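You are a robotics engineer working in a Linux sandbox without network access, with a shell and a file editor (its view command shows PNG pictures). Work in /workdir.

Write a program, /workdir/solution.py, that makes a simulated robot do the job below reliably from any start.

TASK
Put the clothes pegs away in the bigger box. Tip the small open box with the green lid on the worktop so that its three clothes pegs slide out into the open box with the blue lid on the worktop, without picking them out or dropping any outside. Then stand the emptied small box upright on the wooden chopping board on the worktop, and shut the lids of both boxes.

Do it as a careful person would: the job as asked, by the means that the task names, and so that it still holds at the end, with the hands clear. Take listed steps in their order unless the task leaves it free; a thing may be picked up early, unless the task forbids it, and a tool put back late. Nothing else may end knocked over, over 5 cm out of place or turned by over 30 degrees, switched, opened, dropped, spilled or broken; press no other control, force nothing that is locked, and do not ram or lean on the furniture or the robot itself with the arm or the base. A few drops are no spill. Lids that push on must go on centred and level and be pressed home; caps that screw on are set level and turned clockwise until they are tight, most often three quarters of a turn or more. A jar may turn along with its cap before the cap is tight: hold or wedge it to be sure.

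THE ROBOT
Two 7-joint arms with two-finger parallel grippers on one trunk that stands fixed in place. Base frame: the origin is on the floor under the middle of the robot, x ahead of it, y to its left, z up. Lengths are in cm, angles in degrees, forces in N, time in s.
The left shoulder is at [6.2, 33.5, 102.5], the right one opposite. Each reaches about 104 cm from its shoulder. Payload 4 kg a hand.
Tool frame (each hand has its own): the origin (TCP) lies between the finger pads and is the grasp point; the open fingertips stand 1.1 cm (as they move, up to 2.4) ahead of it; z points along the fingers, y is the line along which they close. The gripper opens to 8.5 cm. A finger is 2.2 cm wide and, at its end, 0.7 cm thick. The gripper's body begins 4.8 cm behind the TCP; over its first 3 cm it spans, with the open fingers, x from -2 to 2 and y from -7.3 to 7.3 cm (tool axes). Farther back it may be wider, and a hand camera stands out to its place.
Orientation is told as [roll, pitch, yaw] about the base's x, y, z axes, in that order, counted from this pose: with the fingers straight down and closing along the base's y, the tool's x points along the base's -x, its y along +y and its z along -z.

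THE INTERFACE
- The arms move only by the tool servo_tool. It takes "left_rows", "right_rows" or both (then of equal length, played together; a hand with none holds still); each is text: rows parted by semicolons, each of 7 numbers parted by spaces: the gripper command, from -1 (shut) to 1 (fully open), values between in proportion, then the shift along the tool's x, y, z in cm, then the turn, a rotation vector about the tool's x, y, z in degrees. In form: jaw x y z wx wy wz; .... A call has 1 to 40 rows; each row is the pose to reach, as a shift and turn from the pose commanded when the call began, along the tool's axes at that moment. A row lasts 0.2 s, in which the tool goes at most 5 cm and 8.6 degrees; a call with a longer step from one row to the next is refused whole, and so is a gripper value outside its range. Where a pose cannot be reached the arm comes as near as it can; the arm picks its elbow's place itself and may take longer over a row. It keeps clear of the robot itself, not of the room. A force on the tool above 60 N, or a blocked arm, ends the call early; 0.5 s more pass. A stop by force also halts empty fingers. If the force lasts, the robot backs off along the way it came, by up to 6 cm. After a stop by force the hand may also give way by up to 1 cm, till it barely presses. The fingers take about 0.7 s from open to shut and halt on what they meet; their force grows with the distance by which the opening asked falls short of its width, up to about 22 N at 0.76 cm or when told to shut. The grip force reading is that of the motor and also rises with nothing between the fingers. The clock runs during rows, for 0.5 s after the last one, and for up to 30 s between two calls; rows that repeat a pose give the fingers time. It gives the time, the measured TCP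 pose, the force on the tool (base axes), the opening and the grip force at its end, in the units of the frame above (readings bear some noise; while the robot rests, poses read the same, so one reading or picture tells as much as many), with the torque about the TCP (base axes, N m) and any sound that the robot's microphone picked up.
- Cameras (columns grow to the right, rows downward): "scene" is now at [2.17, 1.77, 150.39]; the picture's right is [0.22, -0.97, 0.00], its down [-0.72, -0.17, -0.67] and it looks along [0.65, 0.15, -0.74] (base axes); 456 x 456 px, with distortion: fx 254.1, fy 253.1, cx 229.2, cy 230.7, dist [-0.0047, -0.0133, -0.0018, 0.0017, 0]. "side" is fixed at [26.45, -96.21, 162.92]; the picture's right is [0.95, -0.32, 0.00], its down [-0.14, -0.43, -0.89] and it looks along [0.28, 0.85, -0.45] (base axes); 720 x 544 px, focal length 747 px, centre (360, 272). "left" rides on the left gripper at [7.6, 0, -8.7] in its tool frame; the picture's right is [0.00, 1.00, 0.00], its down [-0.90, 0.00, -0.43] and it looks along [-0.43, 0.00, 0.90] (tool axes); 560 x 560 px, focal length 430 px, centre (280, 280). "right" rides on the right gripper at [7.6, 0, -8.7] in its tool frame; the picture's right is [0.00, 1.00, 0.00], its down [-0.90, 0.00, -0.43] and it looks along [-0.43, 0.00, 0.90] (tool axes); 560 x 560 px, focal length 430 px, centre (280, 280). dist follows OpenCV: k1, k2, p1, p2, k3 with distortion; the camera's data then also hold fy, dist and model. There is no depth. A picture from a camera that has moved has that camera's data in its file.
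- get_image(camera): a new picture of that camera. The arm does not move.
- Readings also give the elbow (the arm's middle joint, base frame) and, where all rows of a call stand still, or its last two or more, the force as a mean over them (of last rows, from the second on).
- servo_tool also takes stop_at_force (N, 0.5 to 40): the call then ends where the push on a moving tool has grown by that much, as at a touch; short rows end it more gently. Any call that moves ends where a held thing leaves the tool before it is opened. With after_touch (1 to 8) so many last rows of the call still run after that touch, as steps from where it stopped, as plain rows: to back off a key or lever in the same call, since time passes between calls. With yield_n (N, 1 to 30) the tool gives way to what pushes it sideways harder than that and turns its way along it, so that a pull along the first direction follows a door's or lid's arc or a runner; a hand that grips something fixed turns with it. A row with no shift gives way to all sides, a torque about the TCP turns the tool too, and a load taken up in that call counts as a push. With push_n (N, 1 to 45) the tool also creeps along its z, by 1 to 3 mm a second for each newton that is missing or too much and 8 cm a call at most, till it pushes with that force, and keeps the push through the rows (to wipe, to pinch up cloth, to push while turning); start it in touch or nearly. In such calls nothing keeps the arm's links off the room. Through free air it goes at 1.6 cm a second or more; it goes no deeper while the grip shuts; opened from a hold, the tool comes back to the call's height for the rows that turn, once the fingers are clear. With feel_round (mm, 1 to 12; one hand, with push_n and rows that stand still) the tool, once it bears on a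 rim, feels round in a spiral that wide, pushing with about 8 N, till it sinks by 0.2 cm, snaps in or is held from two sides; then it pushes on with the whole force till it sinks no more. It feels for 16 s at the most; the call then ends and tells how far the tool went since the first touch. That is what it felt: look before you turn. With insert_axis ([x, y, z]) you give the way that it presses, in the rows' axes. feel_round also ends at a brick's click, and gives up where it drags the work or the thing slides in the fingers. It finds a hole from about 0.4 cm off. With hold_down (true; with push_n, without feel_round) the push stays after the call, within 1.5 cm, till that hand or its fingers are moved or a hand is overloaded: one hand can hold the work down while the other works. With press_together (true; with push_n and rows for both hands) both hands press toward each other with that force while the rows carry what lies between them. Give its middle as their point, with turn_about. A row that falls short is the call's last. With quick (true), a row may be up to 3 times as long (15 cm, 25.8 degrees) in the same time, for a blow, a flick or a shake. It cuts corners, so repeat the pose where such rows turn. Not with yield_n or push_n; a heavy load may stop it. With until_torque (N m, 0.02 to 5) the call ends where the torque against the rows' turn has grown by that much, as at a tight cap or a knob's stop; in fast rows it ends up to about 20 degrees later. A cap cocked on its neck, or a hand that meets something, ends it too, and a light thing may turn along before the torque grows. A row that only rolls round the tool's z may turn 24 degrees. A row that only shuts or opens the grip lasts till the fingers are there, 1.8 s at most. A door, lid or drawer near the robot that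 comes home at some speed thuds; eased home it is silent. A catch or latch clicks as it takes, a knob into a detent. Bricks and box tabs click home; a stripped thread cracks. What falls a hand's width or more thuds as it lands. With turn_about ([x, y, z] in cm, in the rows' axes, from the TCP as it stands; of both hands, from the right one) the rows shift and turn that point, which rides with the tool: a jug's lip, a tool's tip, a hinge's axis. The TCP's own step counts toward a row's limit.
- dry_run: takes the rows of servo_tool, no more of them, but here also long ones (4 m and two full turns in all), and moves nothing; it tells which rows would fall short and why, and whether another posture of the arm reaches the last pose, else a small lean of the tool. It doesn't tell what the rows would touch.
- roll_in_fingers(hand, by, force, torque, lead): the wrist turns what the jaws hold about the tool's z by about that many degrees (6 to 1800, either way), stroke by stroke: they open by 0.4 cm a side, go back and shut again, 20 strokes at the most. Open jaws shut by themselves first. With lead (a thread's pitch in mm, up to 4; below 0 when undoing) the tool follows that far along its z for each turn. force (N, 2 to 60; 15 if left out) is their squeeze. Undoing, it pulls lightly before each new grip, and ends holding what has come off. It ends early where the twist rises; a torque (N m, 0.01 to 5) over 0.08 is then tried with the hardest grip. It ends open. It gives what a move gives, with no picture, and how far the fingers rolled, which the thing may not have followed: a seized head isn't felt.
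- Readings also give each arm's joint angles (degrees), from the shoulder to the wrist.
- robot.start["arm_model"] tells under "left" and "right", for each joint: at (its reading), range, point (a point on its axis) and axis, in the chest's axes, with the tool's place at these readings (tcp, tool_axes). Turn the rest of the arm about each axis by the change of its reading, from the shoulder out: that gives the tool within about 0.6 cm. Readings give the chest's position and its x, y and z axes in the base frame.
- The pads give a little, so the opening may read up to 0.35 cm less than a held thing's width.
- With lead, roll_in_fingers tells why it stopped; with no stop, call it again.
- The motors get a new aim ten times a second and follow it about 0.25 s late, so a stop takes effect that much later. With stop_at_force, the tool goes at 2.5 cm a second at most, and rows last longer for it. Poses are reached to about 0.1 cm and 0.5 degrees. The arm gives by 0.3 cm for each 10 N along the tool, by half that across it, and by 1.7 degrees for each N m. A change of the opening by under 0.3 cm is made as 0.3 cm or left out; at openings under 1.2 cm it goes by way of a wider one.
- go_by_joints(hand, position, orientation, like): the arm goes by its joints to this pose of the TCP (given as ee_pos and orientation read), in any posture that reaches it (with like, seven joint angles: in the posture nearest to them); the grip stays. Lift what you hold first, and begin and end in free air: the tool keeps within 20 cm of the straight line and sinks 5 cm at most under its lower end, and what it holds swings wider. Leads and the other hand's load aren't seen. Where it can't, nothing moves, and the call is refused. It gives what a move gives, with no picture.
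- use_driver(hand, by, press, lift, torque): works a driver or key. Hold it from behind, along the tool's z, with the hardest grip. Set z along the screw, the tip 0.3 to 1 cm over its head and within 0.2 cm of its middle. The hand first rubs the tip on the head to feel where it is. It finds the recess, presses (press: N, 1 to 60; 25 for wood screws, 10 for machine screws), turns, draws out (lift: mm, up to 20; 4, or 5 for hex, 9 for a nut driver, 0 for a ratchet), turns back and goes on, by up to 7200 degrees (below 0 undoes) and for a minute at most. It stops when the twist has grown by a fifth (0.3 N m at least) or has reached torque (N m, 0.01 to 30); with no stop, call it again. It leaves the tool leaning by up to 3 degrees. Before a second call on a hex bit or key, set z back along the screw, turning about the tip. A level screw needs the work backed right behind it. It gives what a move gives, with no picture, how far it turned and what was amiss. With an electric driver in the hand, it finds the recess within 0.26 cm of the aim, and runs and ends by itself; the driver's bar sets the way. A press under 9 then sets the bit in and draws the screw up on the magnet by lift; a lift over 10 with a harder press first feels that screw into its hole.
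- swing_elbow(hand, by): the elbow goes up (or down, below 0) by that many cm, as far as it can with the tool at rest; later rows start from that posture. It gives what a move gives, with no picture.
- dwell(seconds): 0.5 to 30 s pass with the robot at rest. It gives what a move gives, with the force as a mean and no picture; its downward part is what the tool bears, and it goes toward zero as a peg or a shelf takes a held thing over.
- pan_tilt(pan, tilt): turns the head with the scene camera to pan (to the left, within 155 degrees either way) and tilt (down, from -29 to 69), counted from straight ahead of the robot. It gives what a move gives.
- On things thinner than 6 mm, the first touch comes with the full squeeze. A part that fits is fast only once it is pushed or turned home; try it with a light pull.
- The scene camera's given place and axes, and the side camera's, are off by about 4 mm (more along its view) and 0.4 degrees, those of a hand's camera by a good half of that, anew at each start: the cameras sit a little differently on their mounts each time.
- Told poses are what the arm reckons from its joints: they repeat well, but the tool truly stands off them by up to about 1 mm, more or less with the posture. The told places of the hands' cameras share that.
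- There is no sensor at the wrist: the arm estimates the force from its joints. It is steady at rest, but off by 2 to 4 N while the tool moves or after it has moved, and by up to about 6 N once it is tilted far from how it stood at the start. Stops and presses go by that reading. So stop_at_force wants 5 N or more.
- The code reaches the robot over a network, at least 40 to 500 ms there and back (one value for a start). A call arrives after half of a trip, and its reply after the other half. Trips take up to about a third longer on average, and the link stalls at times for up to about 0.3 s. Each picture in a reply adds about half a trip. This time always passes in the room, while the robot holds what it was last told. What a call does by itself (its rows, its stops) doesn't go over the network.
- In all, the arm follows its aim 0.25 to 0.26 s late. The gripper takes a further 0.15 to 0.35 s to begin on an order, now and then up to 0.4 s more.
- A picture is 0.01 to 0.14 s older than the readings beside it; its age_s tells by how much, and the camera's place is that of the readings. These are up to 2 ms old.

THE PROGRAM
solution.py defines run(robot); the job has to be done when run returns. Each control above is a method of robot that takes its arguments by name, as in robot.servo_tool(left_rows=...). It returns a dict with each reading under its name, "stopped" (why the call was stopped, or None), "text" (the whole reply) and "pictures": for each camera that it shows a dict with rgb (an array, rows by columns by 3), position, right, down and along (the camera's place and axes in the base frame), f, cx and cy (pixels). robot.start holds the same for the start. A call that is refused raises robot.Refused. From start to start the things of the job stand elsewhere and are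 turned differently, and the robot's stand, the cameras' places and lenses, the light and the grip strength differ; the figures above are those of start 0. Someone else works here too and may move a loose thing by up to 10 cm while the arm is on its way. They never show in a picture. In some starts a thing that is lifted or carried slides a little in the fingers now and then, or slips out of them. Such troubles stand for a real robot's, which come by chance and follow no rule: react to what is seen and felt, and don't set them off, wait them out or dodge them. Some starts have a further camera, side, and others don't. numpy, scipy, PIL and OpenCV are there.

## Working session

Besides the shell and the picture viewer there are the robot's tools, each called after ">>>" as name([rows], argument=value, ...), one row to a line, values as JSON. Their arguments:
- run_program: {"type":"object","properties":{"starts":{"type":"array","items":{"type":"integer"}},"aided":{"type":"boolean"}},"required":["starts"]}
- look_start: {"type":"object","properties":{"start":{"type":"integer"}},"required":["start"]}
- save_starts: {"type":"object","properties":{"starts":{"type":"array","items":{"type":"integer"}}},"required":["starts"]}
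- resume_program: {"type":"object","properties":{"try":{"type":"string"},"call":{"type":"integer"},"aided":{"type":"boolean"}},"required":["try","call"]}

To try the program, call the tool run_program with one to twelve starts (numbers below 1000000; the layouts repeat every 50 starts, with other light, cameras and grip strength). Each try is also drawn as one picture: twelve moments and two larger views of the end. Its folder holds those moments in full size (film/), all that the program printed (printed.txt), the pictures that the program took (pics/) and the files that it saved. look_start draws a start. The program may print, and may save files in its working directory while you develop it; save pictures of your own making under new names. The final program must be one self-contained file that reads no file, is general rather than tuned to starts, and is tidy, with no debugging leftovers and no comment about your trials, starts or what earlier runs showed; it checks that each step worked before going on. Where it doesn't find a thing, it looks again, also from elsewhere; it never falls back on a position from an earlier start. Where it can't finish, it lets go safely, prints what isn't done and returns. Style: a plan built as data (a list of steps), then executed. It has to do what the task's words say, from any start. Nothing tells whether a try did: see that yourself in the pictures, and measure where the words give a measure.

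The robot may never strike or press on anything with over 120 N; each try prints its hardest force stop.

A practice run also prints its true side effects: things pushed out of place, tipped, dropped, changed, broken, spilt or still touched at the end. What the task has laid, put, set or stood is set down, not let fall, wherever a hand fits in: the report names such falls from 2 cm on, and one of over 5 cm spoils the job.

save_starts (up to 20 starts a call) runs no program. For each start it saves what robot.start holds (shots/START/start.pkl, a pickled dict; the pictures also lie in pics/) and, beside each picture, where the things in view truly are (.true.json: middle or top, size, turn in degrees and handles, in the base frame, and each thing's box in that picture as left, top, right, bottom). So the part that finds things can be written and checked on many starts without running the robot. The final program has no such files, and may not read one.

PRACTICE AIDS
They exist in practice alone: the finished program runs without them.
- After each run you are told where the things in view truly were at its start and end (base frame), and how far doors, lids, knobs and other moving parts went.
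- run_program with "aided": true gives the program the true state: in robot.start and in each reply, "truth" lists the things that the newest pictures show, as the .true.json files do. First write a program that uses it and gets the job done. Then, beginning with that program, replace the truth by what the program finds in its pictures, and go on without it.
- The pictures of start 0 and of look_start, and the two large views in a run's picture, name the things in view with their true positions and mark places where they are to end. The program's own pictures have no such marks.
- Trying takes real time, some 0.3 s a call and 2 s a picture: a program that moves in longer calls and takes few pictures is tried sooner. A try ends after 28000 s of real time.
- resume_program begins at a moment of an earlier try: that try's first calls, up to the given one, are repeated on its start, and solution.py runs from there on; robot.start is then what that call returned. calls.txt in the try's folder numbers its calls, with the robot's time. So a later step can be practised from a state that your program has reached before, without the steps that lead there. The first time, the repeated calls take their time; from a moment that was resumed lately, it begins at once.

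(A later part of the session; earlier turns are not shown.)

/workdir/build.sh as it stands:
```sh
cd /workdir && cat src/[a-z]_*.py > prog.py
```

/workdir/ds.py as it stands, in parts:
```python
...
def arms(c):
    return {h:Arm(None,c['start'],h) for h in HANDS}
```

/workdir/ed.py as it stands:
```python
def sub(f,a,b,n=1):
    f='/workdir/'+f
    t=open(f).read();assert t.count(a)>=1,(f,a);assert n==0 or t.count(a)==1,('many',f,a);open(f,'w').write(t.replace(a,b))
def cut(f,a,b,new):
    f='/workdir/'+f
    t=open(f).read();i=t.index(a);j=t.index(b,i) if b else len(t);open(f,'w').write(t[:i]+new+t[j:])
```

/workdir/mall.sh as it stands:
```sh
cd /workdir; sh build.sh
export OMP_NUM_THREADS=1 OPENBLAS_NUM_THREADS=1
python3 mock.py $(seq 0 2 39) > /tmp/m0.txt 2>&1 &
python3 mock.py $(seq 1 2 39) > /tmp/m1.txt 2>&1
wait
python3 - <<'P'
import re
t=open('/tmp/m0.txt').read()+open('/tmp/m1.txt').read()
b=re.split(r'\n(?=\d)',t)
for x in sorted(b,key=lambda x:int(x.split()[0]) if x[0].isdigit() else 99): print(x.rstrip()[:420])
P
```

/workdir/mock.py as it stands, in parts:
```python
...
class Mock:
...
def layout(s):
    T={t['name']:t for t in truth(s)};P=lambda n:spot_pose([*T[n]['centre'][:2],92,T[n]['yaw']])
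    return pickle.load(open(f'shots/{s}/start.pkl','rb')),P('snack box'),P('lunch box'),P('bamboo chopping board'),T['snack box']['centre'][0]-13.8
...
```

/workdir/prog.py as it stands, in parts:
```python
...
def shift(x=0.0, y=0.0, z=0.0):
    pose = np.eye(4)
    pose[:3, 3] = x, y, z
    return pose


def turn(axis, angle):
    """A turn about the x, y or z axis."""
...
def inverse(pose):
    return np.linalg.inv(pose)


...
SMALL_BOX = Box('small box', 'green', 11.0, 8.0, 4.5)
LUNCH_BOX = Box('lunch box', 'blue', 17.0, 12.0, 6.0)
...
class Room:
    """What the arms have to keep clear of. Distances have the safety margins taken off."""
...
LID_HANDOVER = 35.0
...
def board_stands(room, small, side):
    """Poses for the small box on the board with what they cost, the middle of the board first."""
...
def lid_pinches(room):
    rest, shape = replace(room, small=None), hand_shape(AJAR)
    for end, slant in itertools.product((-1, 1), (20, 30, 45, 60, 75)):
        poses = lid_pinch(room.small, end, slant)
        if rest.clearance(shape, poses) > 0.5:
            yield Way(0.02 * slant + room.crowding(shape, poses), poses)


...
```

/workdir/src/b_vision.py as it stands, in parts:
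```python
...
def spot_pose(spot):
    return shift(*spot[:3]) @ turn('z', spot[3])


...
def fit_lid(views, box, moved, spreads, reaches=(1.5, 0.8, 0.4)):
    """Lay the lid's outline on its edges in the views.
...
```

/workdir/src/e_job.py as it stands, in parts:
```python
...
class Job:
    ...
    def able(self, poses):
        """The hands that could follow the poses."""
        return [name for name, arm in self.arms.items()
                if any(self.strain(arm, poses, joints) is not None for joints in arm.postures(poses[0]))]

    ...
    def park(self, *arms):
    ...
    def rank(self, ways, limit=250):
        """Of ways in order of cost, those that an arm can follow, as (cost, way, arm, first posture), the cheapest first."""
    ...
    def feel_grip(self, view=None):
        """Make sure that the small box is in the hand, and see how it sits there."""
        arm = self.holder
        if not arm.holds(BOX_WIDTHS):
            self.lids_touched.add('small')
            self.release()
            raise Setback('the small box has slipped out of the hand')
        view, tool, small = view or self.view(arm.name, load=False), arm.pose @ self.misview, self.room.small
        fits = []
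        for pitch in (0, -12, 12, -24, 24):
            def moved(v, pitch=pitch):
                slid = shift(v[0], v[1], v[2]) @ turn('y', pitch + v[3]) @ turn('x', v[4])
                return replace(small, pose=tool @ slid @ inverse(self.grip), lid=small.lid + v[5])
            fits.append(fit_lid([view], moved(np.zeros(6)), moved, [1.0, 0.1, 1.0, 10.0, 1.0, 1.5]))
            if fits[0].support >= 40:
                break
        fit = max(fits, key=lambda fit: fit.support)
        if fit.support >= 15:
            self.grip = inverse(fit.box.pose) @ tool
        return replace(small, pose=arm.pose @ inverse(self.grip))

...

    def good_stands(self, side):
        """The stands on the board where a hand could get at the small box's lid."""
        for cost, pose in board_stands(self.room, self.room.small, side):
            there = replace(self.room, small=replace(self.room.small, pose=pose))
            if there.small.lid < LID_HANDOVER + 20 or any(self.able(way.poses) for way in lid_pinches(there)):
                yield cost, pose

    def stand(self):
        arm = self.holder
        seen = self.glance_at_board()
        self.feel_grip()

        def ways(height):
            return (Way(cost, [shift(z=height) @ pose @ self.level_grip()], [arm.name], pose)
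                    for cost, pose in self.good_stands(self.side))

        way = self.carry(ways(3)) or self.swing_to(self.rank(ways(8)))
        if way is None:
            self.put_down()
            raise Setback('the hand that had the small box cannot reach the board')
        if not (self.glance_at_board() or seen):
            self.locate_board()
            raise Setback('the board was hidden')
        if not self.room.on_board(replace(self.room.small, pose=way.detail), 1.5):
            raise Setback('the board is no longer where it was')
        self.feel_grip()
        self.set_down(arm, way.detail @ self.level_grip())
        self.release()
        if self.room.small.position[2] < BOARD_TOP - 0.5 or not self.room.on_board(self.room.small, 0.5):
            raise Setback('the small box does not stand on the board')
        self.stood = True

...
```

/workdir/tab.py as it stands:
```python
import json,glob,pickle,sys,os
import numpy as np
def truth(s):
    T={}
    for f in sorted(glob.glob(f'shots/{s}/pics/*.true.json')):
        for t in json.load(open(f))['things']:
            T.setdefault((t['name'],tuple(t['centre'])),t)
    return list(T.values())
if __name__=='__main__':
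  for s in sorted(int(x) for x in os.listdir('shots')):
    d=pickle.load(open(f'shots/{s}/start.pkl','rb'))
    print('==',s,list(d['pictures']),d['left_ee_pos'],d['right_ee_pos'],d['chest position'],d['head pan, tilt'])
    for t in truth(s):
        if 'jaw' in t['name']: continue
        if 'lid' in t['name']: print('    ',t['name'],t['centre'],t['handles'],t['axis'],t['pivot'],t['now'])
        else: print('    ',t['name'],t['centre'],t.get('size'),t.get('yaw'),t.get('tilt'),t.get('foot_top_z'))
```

View /workdir/mine/m.png

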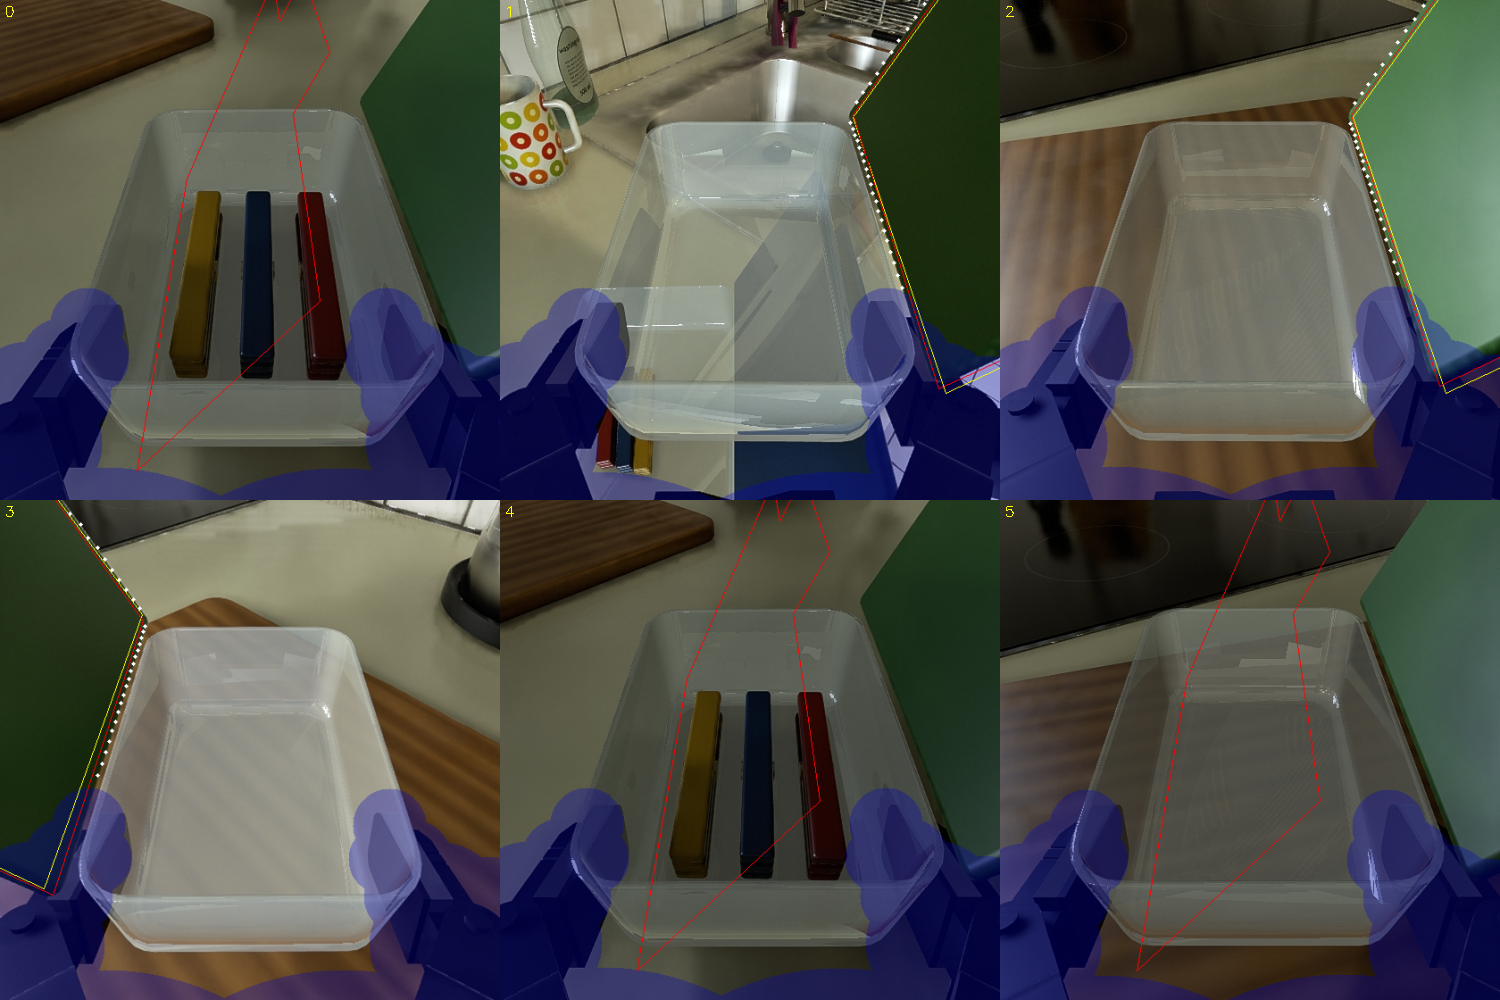

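```bash
cd /workdir; python3 - <<'E'
from ed import *
f='src/e_job.py'
cut(f,"        fits = []\n        for pitch in (0, -12","        return replace(small, pose=arm.pose @ inverse(self.grip))",'''        for pitch in (0, -12, 12, -24, 24):
            def moved(v, pitch=pitch):
                slid = shift(v[0], v[1], v[2]) @ turn('y', pitch + v[3]) @ turn('x', v[4])
                return replace(small, pose=tool @ slid @ inverse(self.grip), lid=small.lid + v[5])
            fit = fit_lid([view], moved(np.zeros(6)), moved, [1.0, 0.1, 1.0, 10.0, 1.0, 1.5])
            if fit.support >= (20 if pitch else 15):
                self.grip = inverse(fit.box.pose) @ tool
                break
''')
E
sh build.sh; cat > t19.py <<'E'
from mock import *
d,S,L,B,E=layout(16)
class J(Job):
    pass
r=Mock(d);j=J(r);r.job=j;j.room=Room(E,B,replace(SMALL_BOX,pose=S),replace(LUNCH_BOX,pose=L))
j.park(*j.arms.values())
for yaw in (-30,-15,0,15,25,30,35,40,44,45,45.6,47,50,60,75):
    j.room.small=replace(SMALL_BOX,pose=spot_pose([63,28.4,93.3,yaw]))
    ws=list(lid_pinches(j.room));rk=j.rank(sorted(ws))
    print(yaw,len(ws),[(round(c,1),round(w.cost,1),a.name[0]) for c,w,a,q in rk[:6]],len(rk))
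E
python3 t19.py
```

```text
-30 7 [(np.float64(2.4), 1.2, 'l'), (np.float64(2.9), 1.2, 'l'), (np.float64(3.3), 1.2, 'l'), (np.float64(5.6), 1.2, 'l')] 4
-15 7 [(np.float64(1.4), 1.2, 'l'), (np.float64(1.4), 1.2, 'l'), (np.float64(1.4), 1.2, 'l'), (np.float64(1.5), 1.2, 'l')] 4
0 8 [(np.float64(1.4), 1.2, 'l'), (np.float64(1.4), 1.2, 'l'), (np.float64(1.5), 1.2, 'l'), (np.float64(1.5), 1.2, 'l'), (np.float64(1.5), 1.2, 'l'), (np.float64(2.6), 0.9, 'l')] 11
15 8 [(np.float64(1.5), 1.2, 'l'), (np.float64(1.6), 1.2, 'l'), (np.float64(2.1), 1.2, 'l'), (np.float64(2.7), 1.2, 'l'), (np.float64(3.1), 1.2, 'l'), (np.float64(3.2), 1.5, 'l')] 11
25 8 [(np.float64(1.5), 0.4, 'r'), (np.float64(1.5), 0.4, 'r'), (np.float64(2.6), 0.6, 'r'), (np.float64(3.2), 1.2, 'l'), (np.float64(4.4), 1.2, 'l'), (np.float64(4.6), 0.9, 'l')] 8
30 8 [(np.float64(1.7), 0.4, 'r'), (np.float64(2.8), 0.4, 'r'), (np.float64(4.1), 1.2, 'l'), (np.float64(5.1), 1.2, 'l'), (np.float64(7.8), 0.9, 'l'), (np.float64(8.4), 0.9, 'l')] 6
35 7 [(np.float64(5.3), 1.2, 'l'), (np.float64(5.6), 0.4, 'l'), (np.float64(5.7), 0.4, 'l')] 3
40 6 [] 0
44 6 [] 0
45 6 [] 0
45.6 6 [] 0
47 6 [] 0
50 7 [(np.float64(3.2), 0.9, 'r'), (np.float64(3.2), 0.9, 'r'), (np.float64(3.2), 1.2, 'r'), (np.float64(3.2), 1.2, 'r'), (np.float64(3.2), 1.2, 'r'), (np.float64(3.2), 0.9, 'r')] 9
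60 7 [(np.float64(2.9), 0.9, 'r'), (np.float64(2.9), 0.9, 'r'), (np.float64(3.1), 0.9, 'r'), (np.float64(3.4), 0.9, 'r')] 4
75 7 [(np.float64(2.9), 0.6, 'r'), (np.float64(3.3), 0.6, 'r'), (np.float64(5.3), 0.6, 'r'), (np.float64(5.8), 0.6, 'r')] 4
```

```bash
cd /workdir; python3 - <<'E'
from ed import *
f='src/e_job.py'
cut(f,"    def good_stands(self, side):","    def stand(self):",'''    def good_stands(self, side):
        """The stands on the board where a hand could get at the small box's lid, even if the box ends a little turned."""
        small = self.room.small
        for cost, pose in board_stands(self.room, small, side):
            rooms = (replace(self.room, small=replace(small, pose=pose @ turn('z', error))) for error in (-4, 4))
            if small.lid < LID_HANDOVER + 20 or all(any(self.able(way.poses) for way in lid_pinches(room)) for room in rooms):
                yield cost, pose

''')
E
sh mall.sh > /tmp/mall.txt 2>&1; cut -c1-250 /tmp/mall.txt
```

```text
Still running in the background as job /tmp/bash_jobs.1000/9310cd8ec0ab (pid 8410).
```

```bash
cut -c1-200 /tmp/mall.txt
```

```text
0 12s n66 grip:r c9.7 y0 p23 h5 | POUR (1, -30, 4, 2.5) c9.7 z15.3 s4 | put 0.0 | green:l c1.2 y-21 p52 h6 | green:l c0.0 y-45 p62 h1 | blue:r c0.7 y15 p50 h2
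1 96s n90 move:r c1.5 y180 p90 h4 | grip:l c4.7 y30 p23 h12 | POUR (-1, -10, 12, 2.7) c4.7 z10.6 s12 | NOCARRY | green:r c0.4 y84 p18 h10 | green:l c0.0 y-45 p62 h1 | blue:r c0.0 y45 p62 h1
2 23s n80 grip:l c6.8 y0 p23 h6 | POUR (1, -50, 12, 0.8) c7.3 z7.8 s12 | put 1.2 | green:l c0.4 y-54 p18 h1 | green:l c0.0 y-15 p62 h2 | blue:r c3.1 y-0 p40 h2
3 14s n88 grip:r c10.0 y0 p23 h6 | POUR (1, 40, 22, 1.1) c10.0 z11.1 s22 | put 0.6 | green:l c1.5 y-13 p61 h7 | green:l c0.0 y-15 p62 h1 | blue:r c0.6 y15 p50 h4
4 11s n81 grip:r c8.0 y0 p23 h6 | POUR (1, 50, 4, 2.3) c8.0 z12.9 s4 | put 0.3 | green:l c1.2 y-6 p52 h6 | green:l c0.0 y-30 p62 h1 | blue:r c0.5 y15 p50 h2
5 101s n89 move:r c0.0 y180 p90 h3 | grip:r c4.7 y0 p23 h4 | POUR (1, 70, 4, 2.6) c4.7 z10.2 s4 | put 4.8 | green:r c0.6 y61 p27 h5 | green:l c0.0 y-60 p62 h1 | blue:r c0.0 y75 p76 h2
6 9s n68 grip:r c8.3 y0 p23 h6 | POUR (1, -30, 4, 3.1) c8.3 z15.5 s4 | put 0.0 | green:l c1.2 y-21 p52 h6 | green:l c0.0 y-45 p62 h1 | blue:r c1.4 y30 p40 h2
7 16s n83 grip:l c9.6 y0 p23 h6 | POUR (1, -30, 4, 2.5) c9.6 z15.3 s4 | put 0.9 | green:r c0.4 y51 p18 h8 | green:l c0.0 y-60 p62 h2 | blue:r c0.6 y15 p50 h2
8 33s n84 move:r c1.8 y180 p90 h2 | grip:l c4.9 y-0 p23 h10 | POUR (-1, -30, 12, 2.7) c4.9 z10.6 s12 | put 0.9 | green:r c0.4 y69 p18 h10 | green:l c0.0 y-45 p62 h1 | blue:r c0.0 y30 p62 h1
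9 11s n67 grip:r c3.5 y0 p23 h6 | POUR (1, -10, 4, 3.1) c3.5 z10.9 s4 | put 0.0 | green:l c1.2 y-21 p52 h6 | green:l c0.0 y-45 p62 h1 | blue:l c0.8 y-45 p50 h2
10 24s n93 move:r c1.5 y180 p90 h3 | grip:l c3.9 y30 p23 h10 | POUR (-1, -50, 4, 3.1) c3.9 z10.9 s4 | put 0.9 | green:l c0.4 y69 p18 h1 | green:l c0.0 y-45 p62 h1 | blue:r c0.0 y60 p76 h1
11 30s n96 move:r c1.2 y180 p90 h4 | grip:r c3.3 y60 p23 h7 | POUR (-1, 10, 4, 3.2) c3.3 z10.7 s4 | put 0.6 | green:r c0.4 y54 p18 h2 | green:l c0.0 y-75 p62 h1 | blue:r c2.9 y0 p40 h4
12 34s n71 grip:l c7.3 y0 p23 h3 | POUR (1, -40, 22, 2.3) c7.5 z11.7 s22 | put 1.2 | green:r c0.6 y61 p27 h12 | green:l c0.0 y-45 p62 h1 | blue:l c0.5 y-75 p50 h3
13 17s n73 grip:l c4.6 y0 p23 h7 | POUR (1, -30, 12, 1.4) c5.5 z7.3 s12 | put 0.9 | green:r c0.4 y51 p18 h9 | green:l c0.0 y-60 p62 h1 | blue:r c8.3 y0 p32 h2
14 15s n71 grip:r c5.8 y0 p23 h5 | POUR (1, -60, 4, 1.2) c5.8 z7.8 s4 | put 0.6 | green:r c0.4 y36 p18 h3 | green:l c0.0 y-15 p62 h1 | blue:r c3.0 y-30 p62 h2
15 19s n76 grip:l c4.6 y0 p23 h4 | POUR (1, -30, 4, 2.6) c4.6 z10.2 s4 | put 0.6 | green:r c0.4 y36 p18 h11 | green:l c0.1 y-60 p62 h1 | blue:l c4.3 y-45 p32 h6
16 21s n71 grip:l c4.6 y0 p23 h6 | POUR (1, 10, 12, 2.8) c4.6 z10.8 s12 | put 0.3 | green:r c0.4 y21 p18 h9 | green:l c0.1 y-45 p62 h1 | blue:l c0.1 y-75 p62 h2
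   mock: elbow 113.34334209295668
   mock: elbow 109.1062333280391
17 37s n63 grip:r c10.2 y0 p23 h5 | POUR (1, -80, 4, 2.5) c10.2 z15.3 s4 | put 0.3 | green:l c1.2 y-6 p52 h5 | green:l c0.0 y-30 p62 h1 | blue:r c0.0 y15 p76 h1
18 20s n87 grip:r c6.2 y0 p23 h6 | POUR (1, 40, 22, 3.1) c6.2 z12.1 s22 | put 0.9 | green:r c0.4 y51 p18 h1 | green:l c0.0 y-60 p62 h1 | blue:l c0.6 y0 p50 h4
19 32s n85 move:l c2.6 y-90 p90 h7 | grip:l c4.4 y30 p23 h3 | POUR (-1, 0, 12, 3.0) c4.4 z11.0 s12 | put 0.9 | green:r c0.6 y74 p27 h9 | green:l c0.0 y-30 p62 h1 | blue:r c0.0 y60 p62 h1
20 20s n67 grip:r c9.2 y0 p23 h6 | POUR (1, -30, 4, 2.9) c9.2 z15.9 s4 | put 0.6 | green:l c1.2 y9 p52 h6 | green:l c0.0 y-15 p62 h1 | blue:r c0.6 y15 p50 h2
21 17s n71 grip:l c5.6 y0 p23 h5 | POUR (1, 0, 12, 1.2) c5.6 z7.2 s12 | put 0.6 | green:r c0.4 y36 p18 h9 | green:l c0.1 y-60 p62 h1 | blue:r c6.9 y0 p40 h3
   mock: elbow 111.85608879374306
   mock: elbow 107.55792968226035
22 16s n74 grip:l c3.2 y0 p23 h6 | POUR (1, 30, 4, 3.2) c3.2 z10.7 s4 | put 0.9 | green:r c0.4 y51 p18 h11 | green:l c0.0 y-60 p62 h1 | blue:l c0.5 y-15 p50 h4
23 53s n88 grip:r c5.4 y0 p23 h6 | POUR (1, 30, 22, 2.7) c6.7 z11.8 s22 | put 0.3 | green:l c1.2 y-6 p52 h7 | green:l c0.0 y-30 p62 h1 | blue:r c0.0 y-15 p62 h3
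24 19s n98 move:r c1.5 y180 p90 h4 | grip:l c6.9 y30 p23 h11 | POUR (-1, -90, 12, 2.3) c6.9 z11.0 s12 | put 1.2 | green:l c1.2 y-9 p52 h7 | green:l c0.0 y-60 p62 h1 | blue:r c0.0 y30 p62 h1
25 10s n72 grip:l c5.0 y0 p23 h5 | POUR (1, -50, 4, 1.5) c5.0 z7.8 s4 | put 0.6 | green:r c0.4 y36 p18 h9 | green:l c0.0 y-15 p62 h1 | blue:r c4.9 y-45 p50 h3
26 14s n71 grip:l c4.3 y0 p23 h5 | POUR (1, -10, 4, 2.8) c4.3 z11.0 s4 | put 0.6 | green:r c0.4 y36 p18 h10 | green:l c0.1 y-30 p62 h1 | blue:r c0.4 y-0 p62 h3
27 23s n88 grip:l c5.1 y0 p23 h6 | POUR (1, -40, 4, 2.3) c5.1 z10.2 s4 | put 0.9 | green:r c0.4 y51 p18 h10 | green:l c0.0 y-60 p62 h1 | blue:r c1.1 y-30 p50 h3
28 14s n72 grip:l c5.3 y0 p23 h7 | POUR (1, -30, 4, 1.3) c5.3 z7.8 s4 | put 0.9 | green:r c0.4 y51 p18 h10 | green:l c0.0 y-60 p62 h1 | blue:r c3.9 y15 p50 h2
29 15s n85 grip:l c6.7 y0 p23 h5 | POUR (1, -50, 12, 1.0) c6.7 z7.3 s12 | put 0.6 | green:r c0.4 y36 p18 h9 | green:l c0.0 y-30 p76 h1 | blue:r c2.5 y30 p40 h3
30 16s n66 grip:r c9.9 y0 p23 h5 | POUR (1, -60, 4, 2.5) c9.9 z15.3 s4 | put 0.3 | green:l c1.2 y-6 p52 h6 | green:l c0.0 y-30 p62 h2 | blue:r c0.1 y45 p62 h1
31 13s n78 grip:l c8.9 y0 p23 h5 | POUR (1, -90, 4, 3.1) c8.9 z15.5 s4 | put 1.2 | green:l c0.4 y-54 p18 h1 | green:l c0.0 y-30 p62 h2 | blue:r c0.0 y30 p76 h1
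32 11s n85 grip:r c5.2 y0 p23 h5 | POUR (1, 40, 4, 2.6) c5.2 z10.2 s4 | put 0.0 | green:l c1.2 y-21 p52 h7 | green:l c0.0 y-45 p62 h1 | blue:r c0.7 y0 p50 h4
33 16s n81 grip:l c6.7 y0 p23 h5 | POUR (1, -60, 4, 0.8) c6.7 z7.9 s4 | put 0.3 | green:r c0.4 y21 p18 h10 | green:l c0.0 y-45 p76 h2 | blue:r c0.0 y60 p62 h1
34 14s n82 grip:l c9.3 y0 p23 h5 | POUR (1, -50, 4, 3.0) c9.3 z16.0 s4 | put 0.3 | green:r c0.4 y21 p18 h10 | green:l c0.0 y-30 p62 h1 | blue:r c0.0 y75 p62 h1
35 31s n95 grip:l c4.3 y0 p23 h6 | POUR (1, -60, 12, 2.7) c5.4 z10.7 s12 | put 0.6 | green:r c0.4 y36 p18 h14 | green:l c0.0 y-45 p76 h2 | blue:l c3.6 y-60 p32 h4
36 11s n64 grip:r c4.5 y0 p23 h5 | POUR (1, -50, 4, 2.6) c4.5 z10.2 s4 | put 0.0 | green:l c1.2 y-21 p52 h5 | green:l c0.0 y-45 p62 h1 | blue:l c2.7 y-45 p40 h2
37 17s n67 grip:r c8.4 y0 p23 h5 | POUR (1, -40, 4, 3.1) c8.4 z15.5 s4 | put 0.0 | green:l c1.2 y-21 p52 h5 | green:l c0.0 y-45 p62 h1 | blue:r c0.0 y30 p76 h2
38 16s n85 grip:l c7.0 y0 p23 h7 | POUR (1, -70, 12, 0.8) c7.3 z7.3 s12 | put 0.6 | green:r c0.4 y36 p18 h10 | green:l c0.0 y-75 p62 h1 | blue:r c0.1 y30 p62 h2
39 16s n65 grip:r c8.9 y0 p23 h6 | POUR (1, -70, 4, 3.0) c8.9 z15.5 s4 | put 0.0 | green:l c1.2 y-21 p52 h6 | green:l c0.0 y-45 p62 h1 | blue:r c0.0 y60 p62 h1
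```

```bash
cd /workdir; ls; wc -l src/*.py; cat dev.sh build.sh; cat wrap.py
```

```text
build.sh
cal.py
dbg.py
dbg2.py
dbg3.py
dev.py
dev.sh
dims.py
ds.py
ed.py
exp2.py
fc.py
fc2.py
geo.py
gset.py
kin.py
lg.sh
mall.sh
mine
mock.py
mont.py
ov.py
pegs.py
pics
pr.sh
prog.py
runs
shots
solution.py
src
st6.py
start0
summ.py
t1.py
t10.py
t11.py
t12.py
t13.py
t14.py
t15.py
t16.py
t17.py
t18.py
t19.py
t2.py
t3.py
t4.py
t5.py
t6.py
t7.py
t9.py
tab.py
tab2.py
tb.py
te.py
tf.py
tk.py
ts.py
tv.py
vis.py
wb.py
wrap.py
x1.py
  159 src/a_base.py
  322 src/b_vision.py
  273 src/c_robot.py
  254 src/d_plan.py
  629 src/e_job.py
 1637 total
cd /workdir && sh build.sh && cat prog.py wrap.py > solution.py
cd /workdir && cat src/[a-z]_*.py > prog.py


# ---- development wrapper
np.set_printoptions(precision=1,suppress=True,linewidth=220)
_run=run
NOSIDE=True
def run(robot):
    import time,traceback
    f=open('log.txt','w');S={'t':0,'truth':{},'pic':0,'n':0}
    def L(*a): print(f"[{S['n']:3d} {S['t']:6.1f}]",*a,file=f,flush=True)
    def note(o):
        S['n']+=1
        S['t']=o.get('time',S['t'])
        for t in o.get('truth') or []:
            if t['name']!='clothes peg': S['truth'][t['name']]=t
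        if o.get('truth'): S['pegs']=[t['centre'] for t in o['truth'] if t['name']=='clothes peg']
    note(robot.start);S['n']=0
    class R:
        Refused=robot.Refused
        start=dict(robot.start,pictures={k:v for k,v in robot.start['pictures'].items() if k!='side' or not NOSIDE})
        def __getattr__(s,n):
            def g(**k):
                try: o=getattr(robot,n)(**k)
                except robot.Refused as e: L(n,'REFUSED',e);raise
                note(o)
                if n=='swing_elbow': L('   ELBOW',k,np.array(o[k['hand']+'_elbow']),np.array(o[k['hand']+'_joint angles']),o['stopped'] or '',o['text'][:100].replace('\n',' '))
                return o
            return g
        def get_image(s,camera):
            o=robot.get_image(camera=camera);note(o);S['pic']+=1;L('   pic',S['pic'],camera);return o
        def go_by_joints(s,**k):
            try: o=robot.go_by_joints(**k)
            except robot.Refused as e: L('joints REFUSED',k['hand'],np.array(k['like']),e);raise
            note(o);h=k['hand'];q=np.array(o[h+'_joint angles'])
            L('   joints',h[0],np.array(o[h+'_ee_pos']),q,'dq %.0f'%np.abs(q-k['like']).max(),o['stopped'] or '');return o
        def servo_tool(s,**k):
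            h='left' if 'left_rows' in k else 'right';a=S['job'].arms[h];p0=a.pose;q0=a.joints
            rows=[list(map(float,r.split())) for r in k[h+'_rows'].split(';')]
            try: o=robot.servo_tool(**k)
            except robot.Refused as e: L('servo REFUSED',e);raise
            note(o)
            ps=[p0@from_vectors(r[1:4],r[4:]) for r in rows];tr=a.track([p0,*ps],q0);q=np.array(o[h+'_joint angles'])
            heard=[l for l in o['text'].split('\n') if 'heard' in l]
            L('   servo',h[0],len(rows),'j%.1f'%rows[-1][0],np.array(o[h+'_ee_pos']),'err',np.array(o[h+'_ee_pos'])-ps[-1][:3,3],'F',np.array(o[h+'_ft_force']),'w',o[h+'_width'],q,'dq',None if tr is None else '%.0f'%np.abs(q-tr[-1]).max(),{x:y for x,y in k.items() if 'rows' not in x} or '',(o['stopped'] or '')[:90],*heard)
            return o
    def wrapm(name,after=None):
        old=getattr(Job,name)
        def new(s,*a,**k):
            S['job']=s;t=time.process_time()
            r=old(s,*a,**k)
            if after: after(s,r,a,k,time.process_time()-t)
            return r
        setattr(Job,name,new)
    def cmp(box,which):
        n={'small':'snack box','lunch':'lunch box'}[which];t=S['truth'].get(n);l=S['truth'].get(n+' lid')
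        e=''
        if t: e=f"ERR {box.position[:2]-t['centre'][:2]} {wrap(heading(box.pose)-t['yaw']):.1f} lid {l and round(box.lid-l['now'],1)} tilt {t['tilt']}"
        return f"{which} {box.position} {heading(box.pose):.1f} lid {box.lid:.1f} {e}"
    wrapm('locate',lambda s,r,a,k,t:L('  locate',True,cmp(getattr(s.room,a[0]),a[0]),'%.1fs'%t))
    wrapm('recheck',lambda s,r,a,k,t:L('  locate',r,cmp(getattr(s.room,a[0]),a[0]),'%.1fs'%t))
    def ab(s,r,a,k,t):
        b=S['truth'].get('bamboo chopping board');L('  board',s.room.board[:2,3],round(heading(s.room.board)),b and (b['centre'][:2],b['yaw']),'edge',s.room.edge)
    wrapm('locate_board',ab)
    def fg(s,r,a,k,t):
        d=inverse(end_grip(s.side))@s.grip;tt=S['truth'].get('snack box')
        L('  grip',d[:3,3],rotation_vector(d),tt and place(r.pose,[0,0,2.25])-tt['centre'],'pegs',S.get('pegs'))
    wrapm('feel_grip',fg)
    def gs(s,r,a,k,t):
        z=r[1].poses[0][:3,2];L('  way',a[1],r[0].name,'c%.1f'%r[1].cost,'yaw %.0f pitch %.0f'%(math.degrees(math.atan2(z[1],z[0])),-math.degrees(math.asin(max(-1,z[2])))),'%.1fs'%t)
    wrapm('go_to_start',gs)
    wrapm('carry',lambda s,r,a,k,t:r and L('  carry','reach over the lunch box' if len(r.poses)>1 else 'to board','c%.1f'%r.cost,r.detail if isinstance(r.detail,tuple) else '','%.1fs'%t))
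    global peg_share,PLAN
    ops=peg_share
    def ps(*a):
        r=ops(*a);L('  peg share %.3f'%r if a[1].colour=='green' else '  lunch pegs %.3f'%r);return r
    peg_share=ps
    def st(step):
        def act(job):
            S['job']=job;L('STEP',step.text)
            try: step.action(job)
            except Exception as e: L('SETBACK',e);raise
        return replace(step,action=act)
    PLAN=[st(s) for s in PLAN]
    try: _run(R())
    except Exception: L(traceback.format_exc());raise
    finally: L('END');print('time',S['t'],'calls',S['n'])
```

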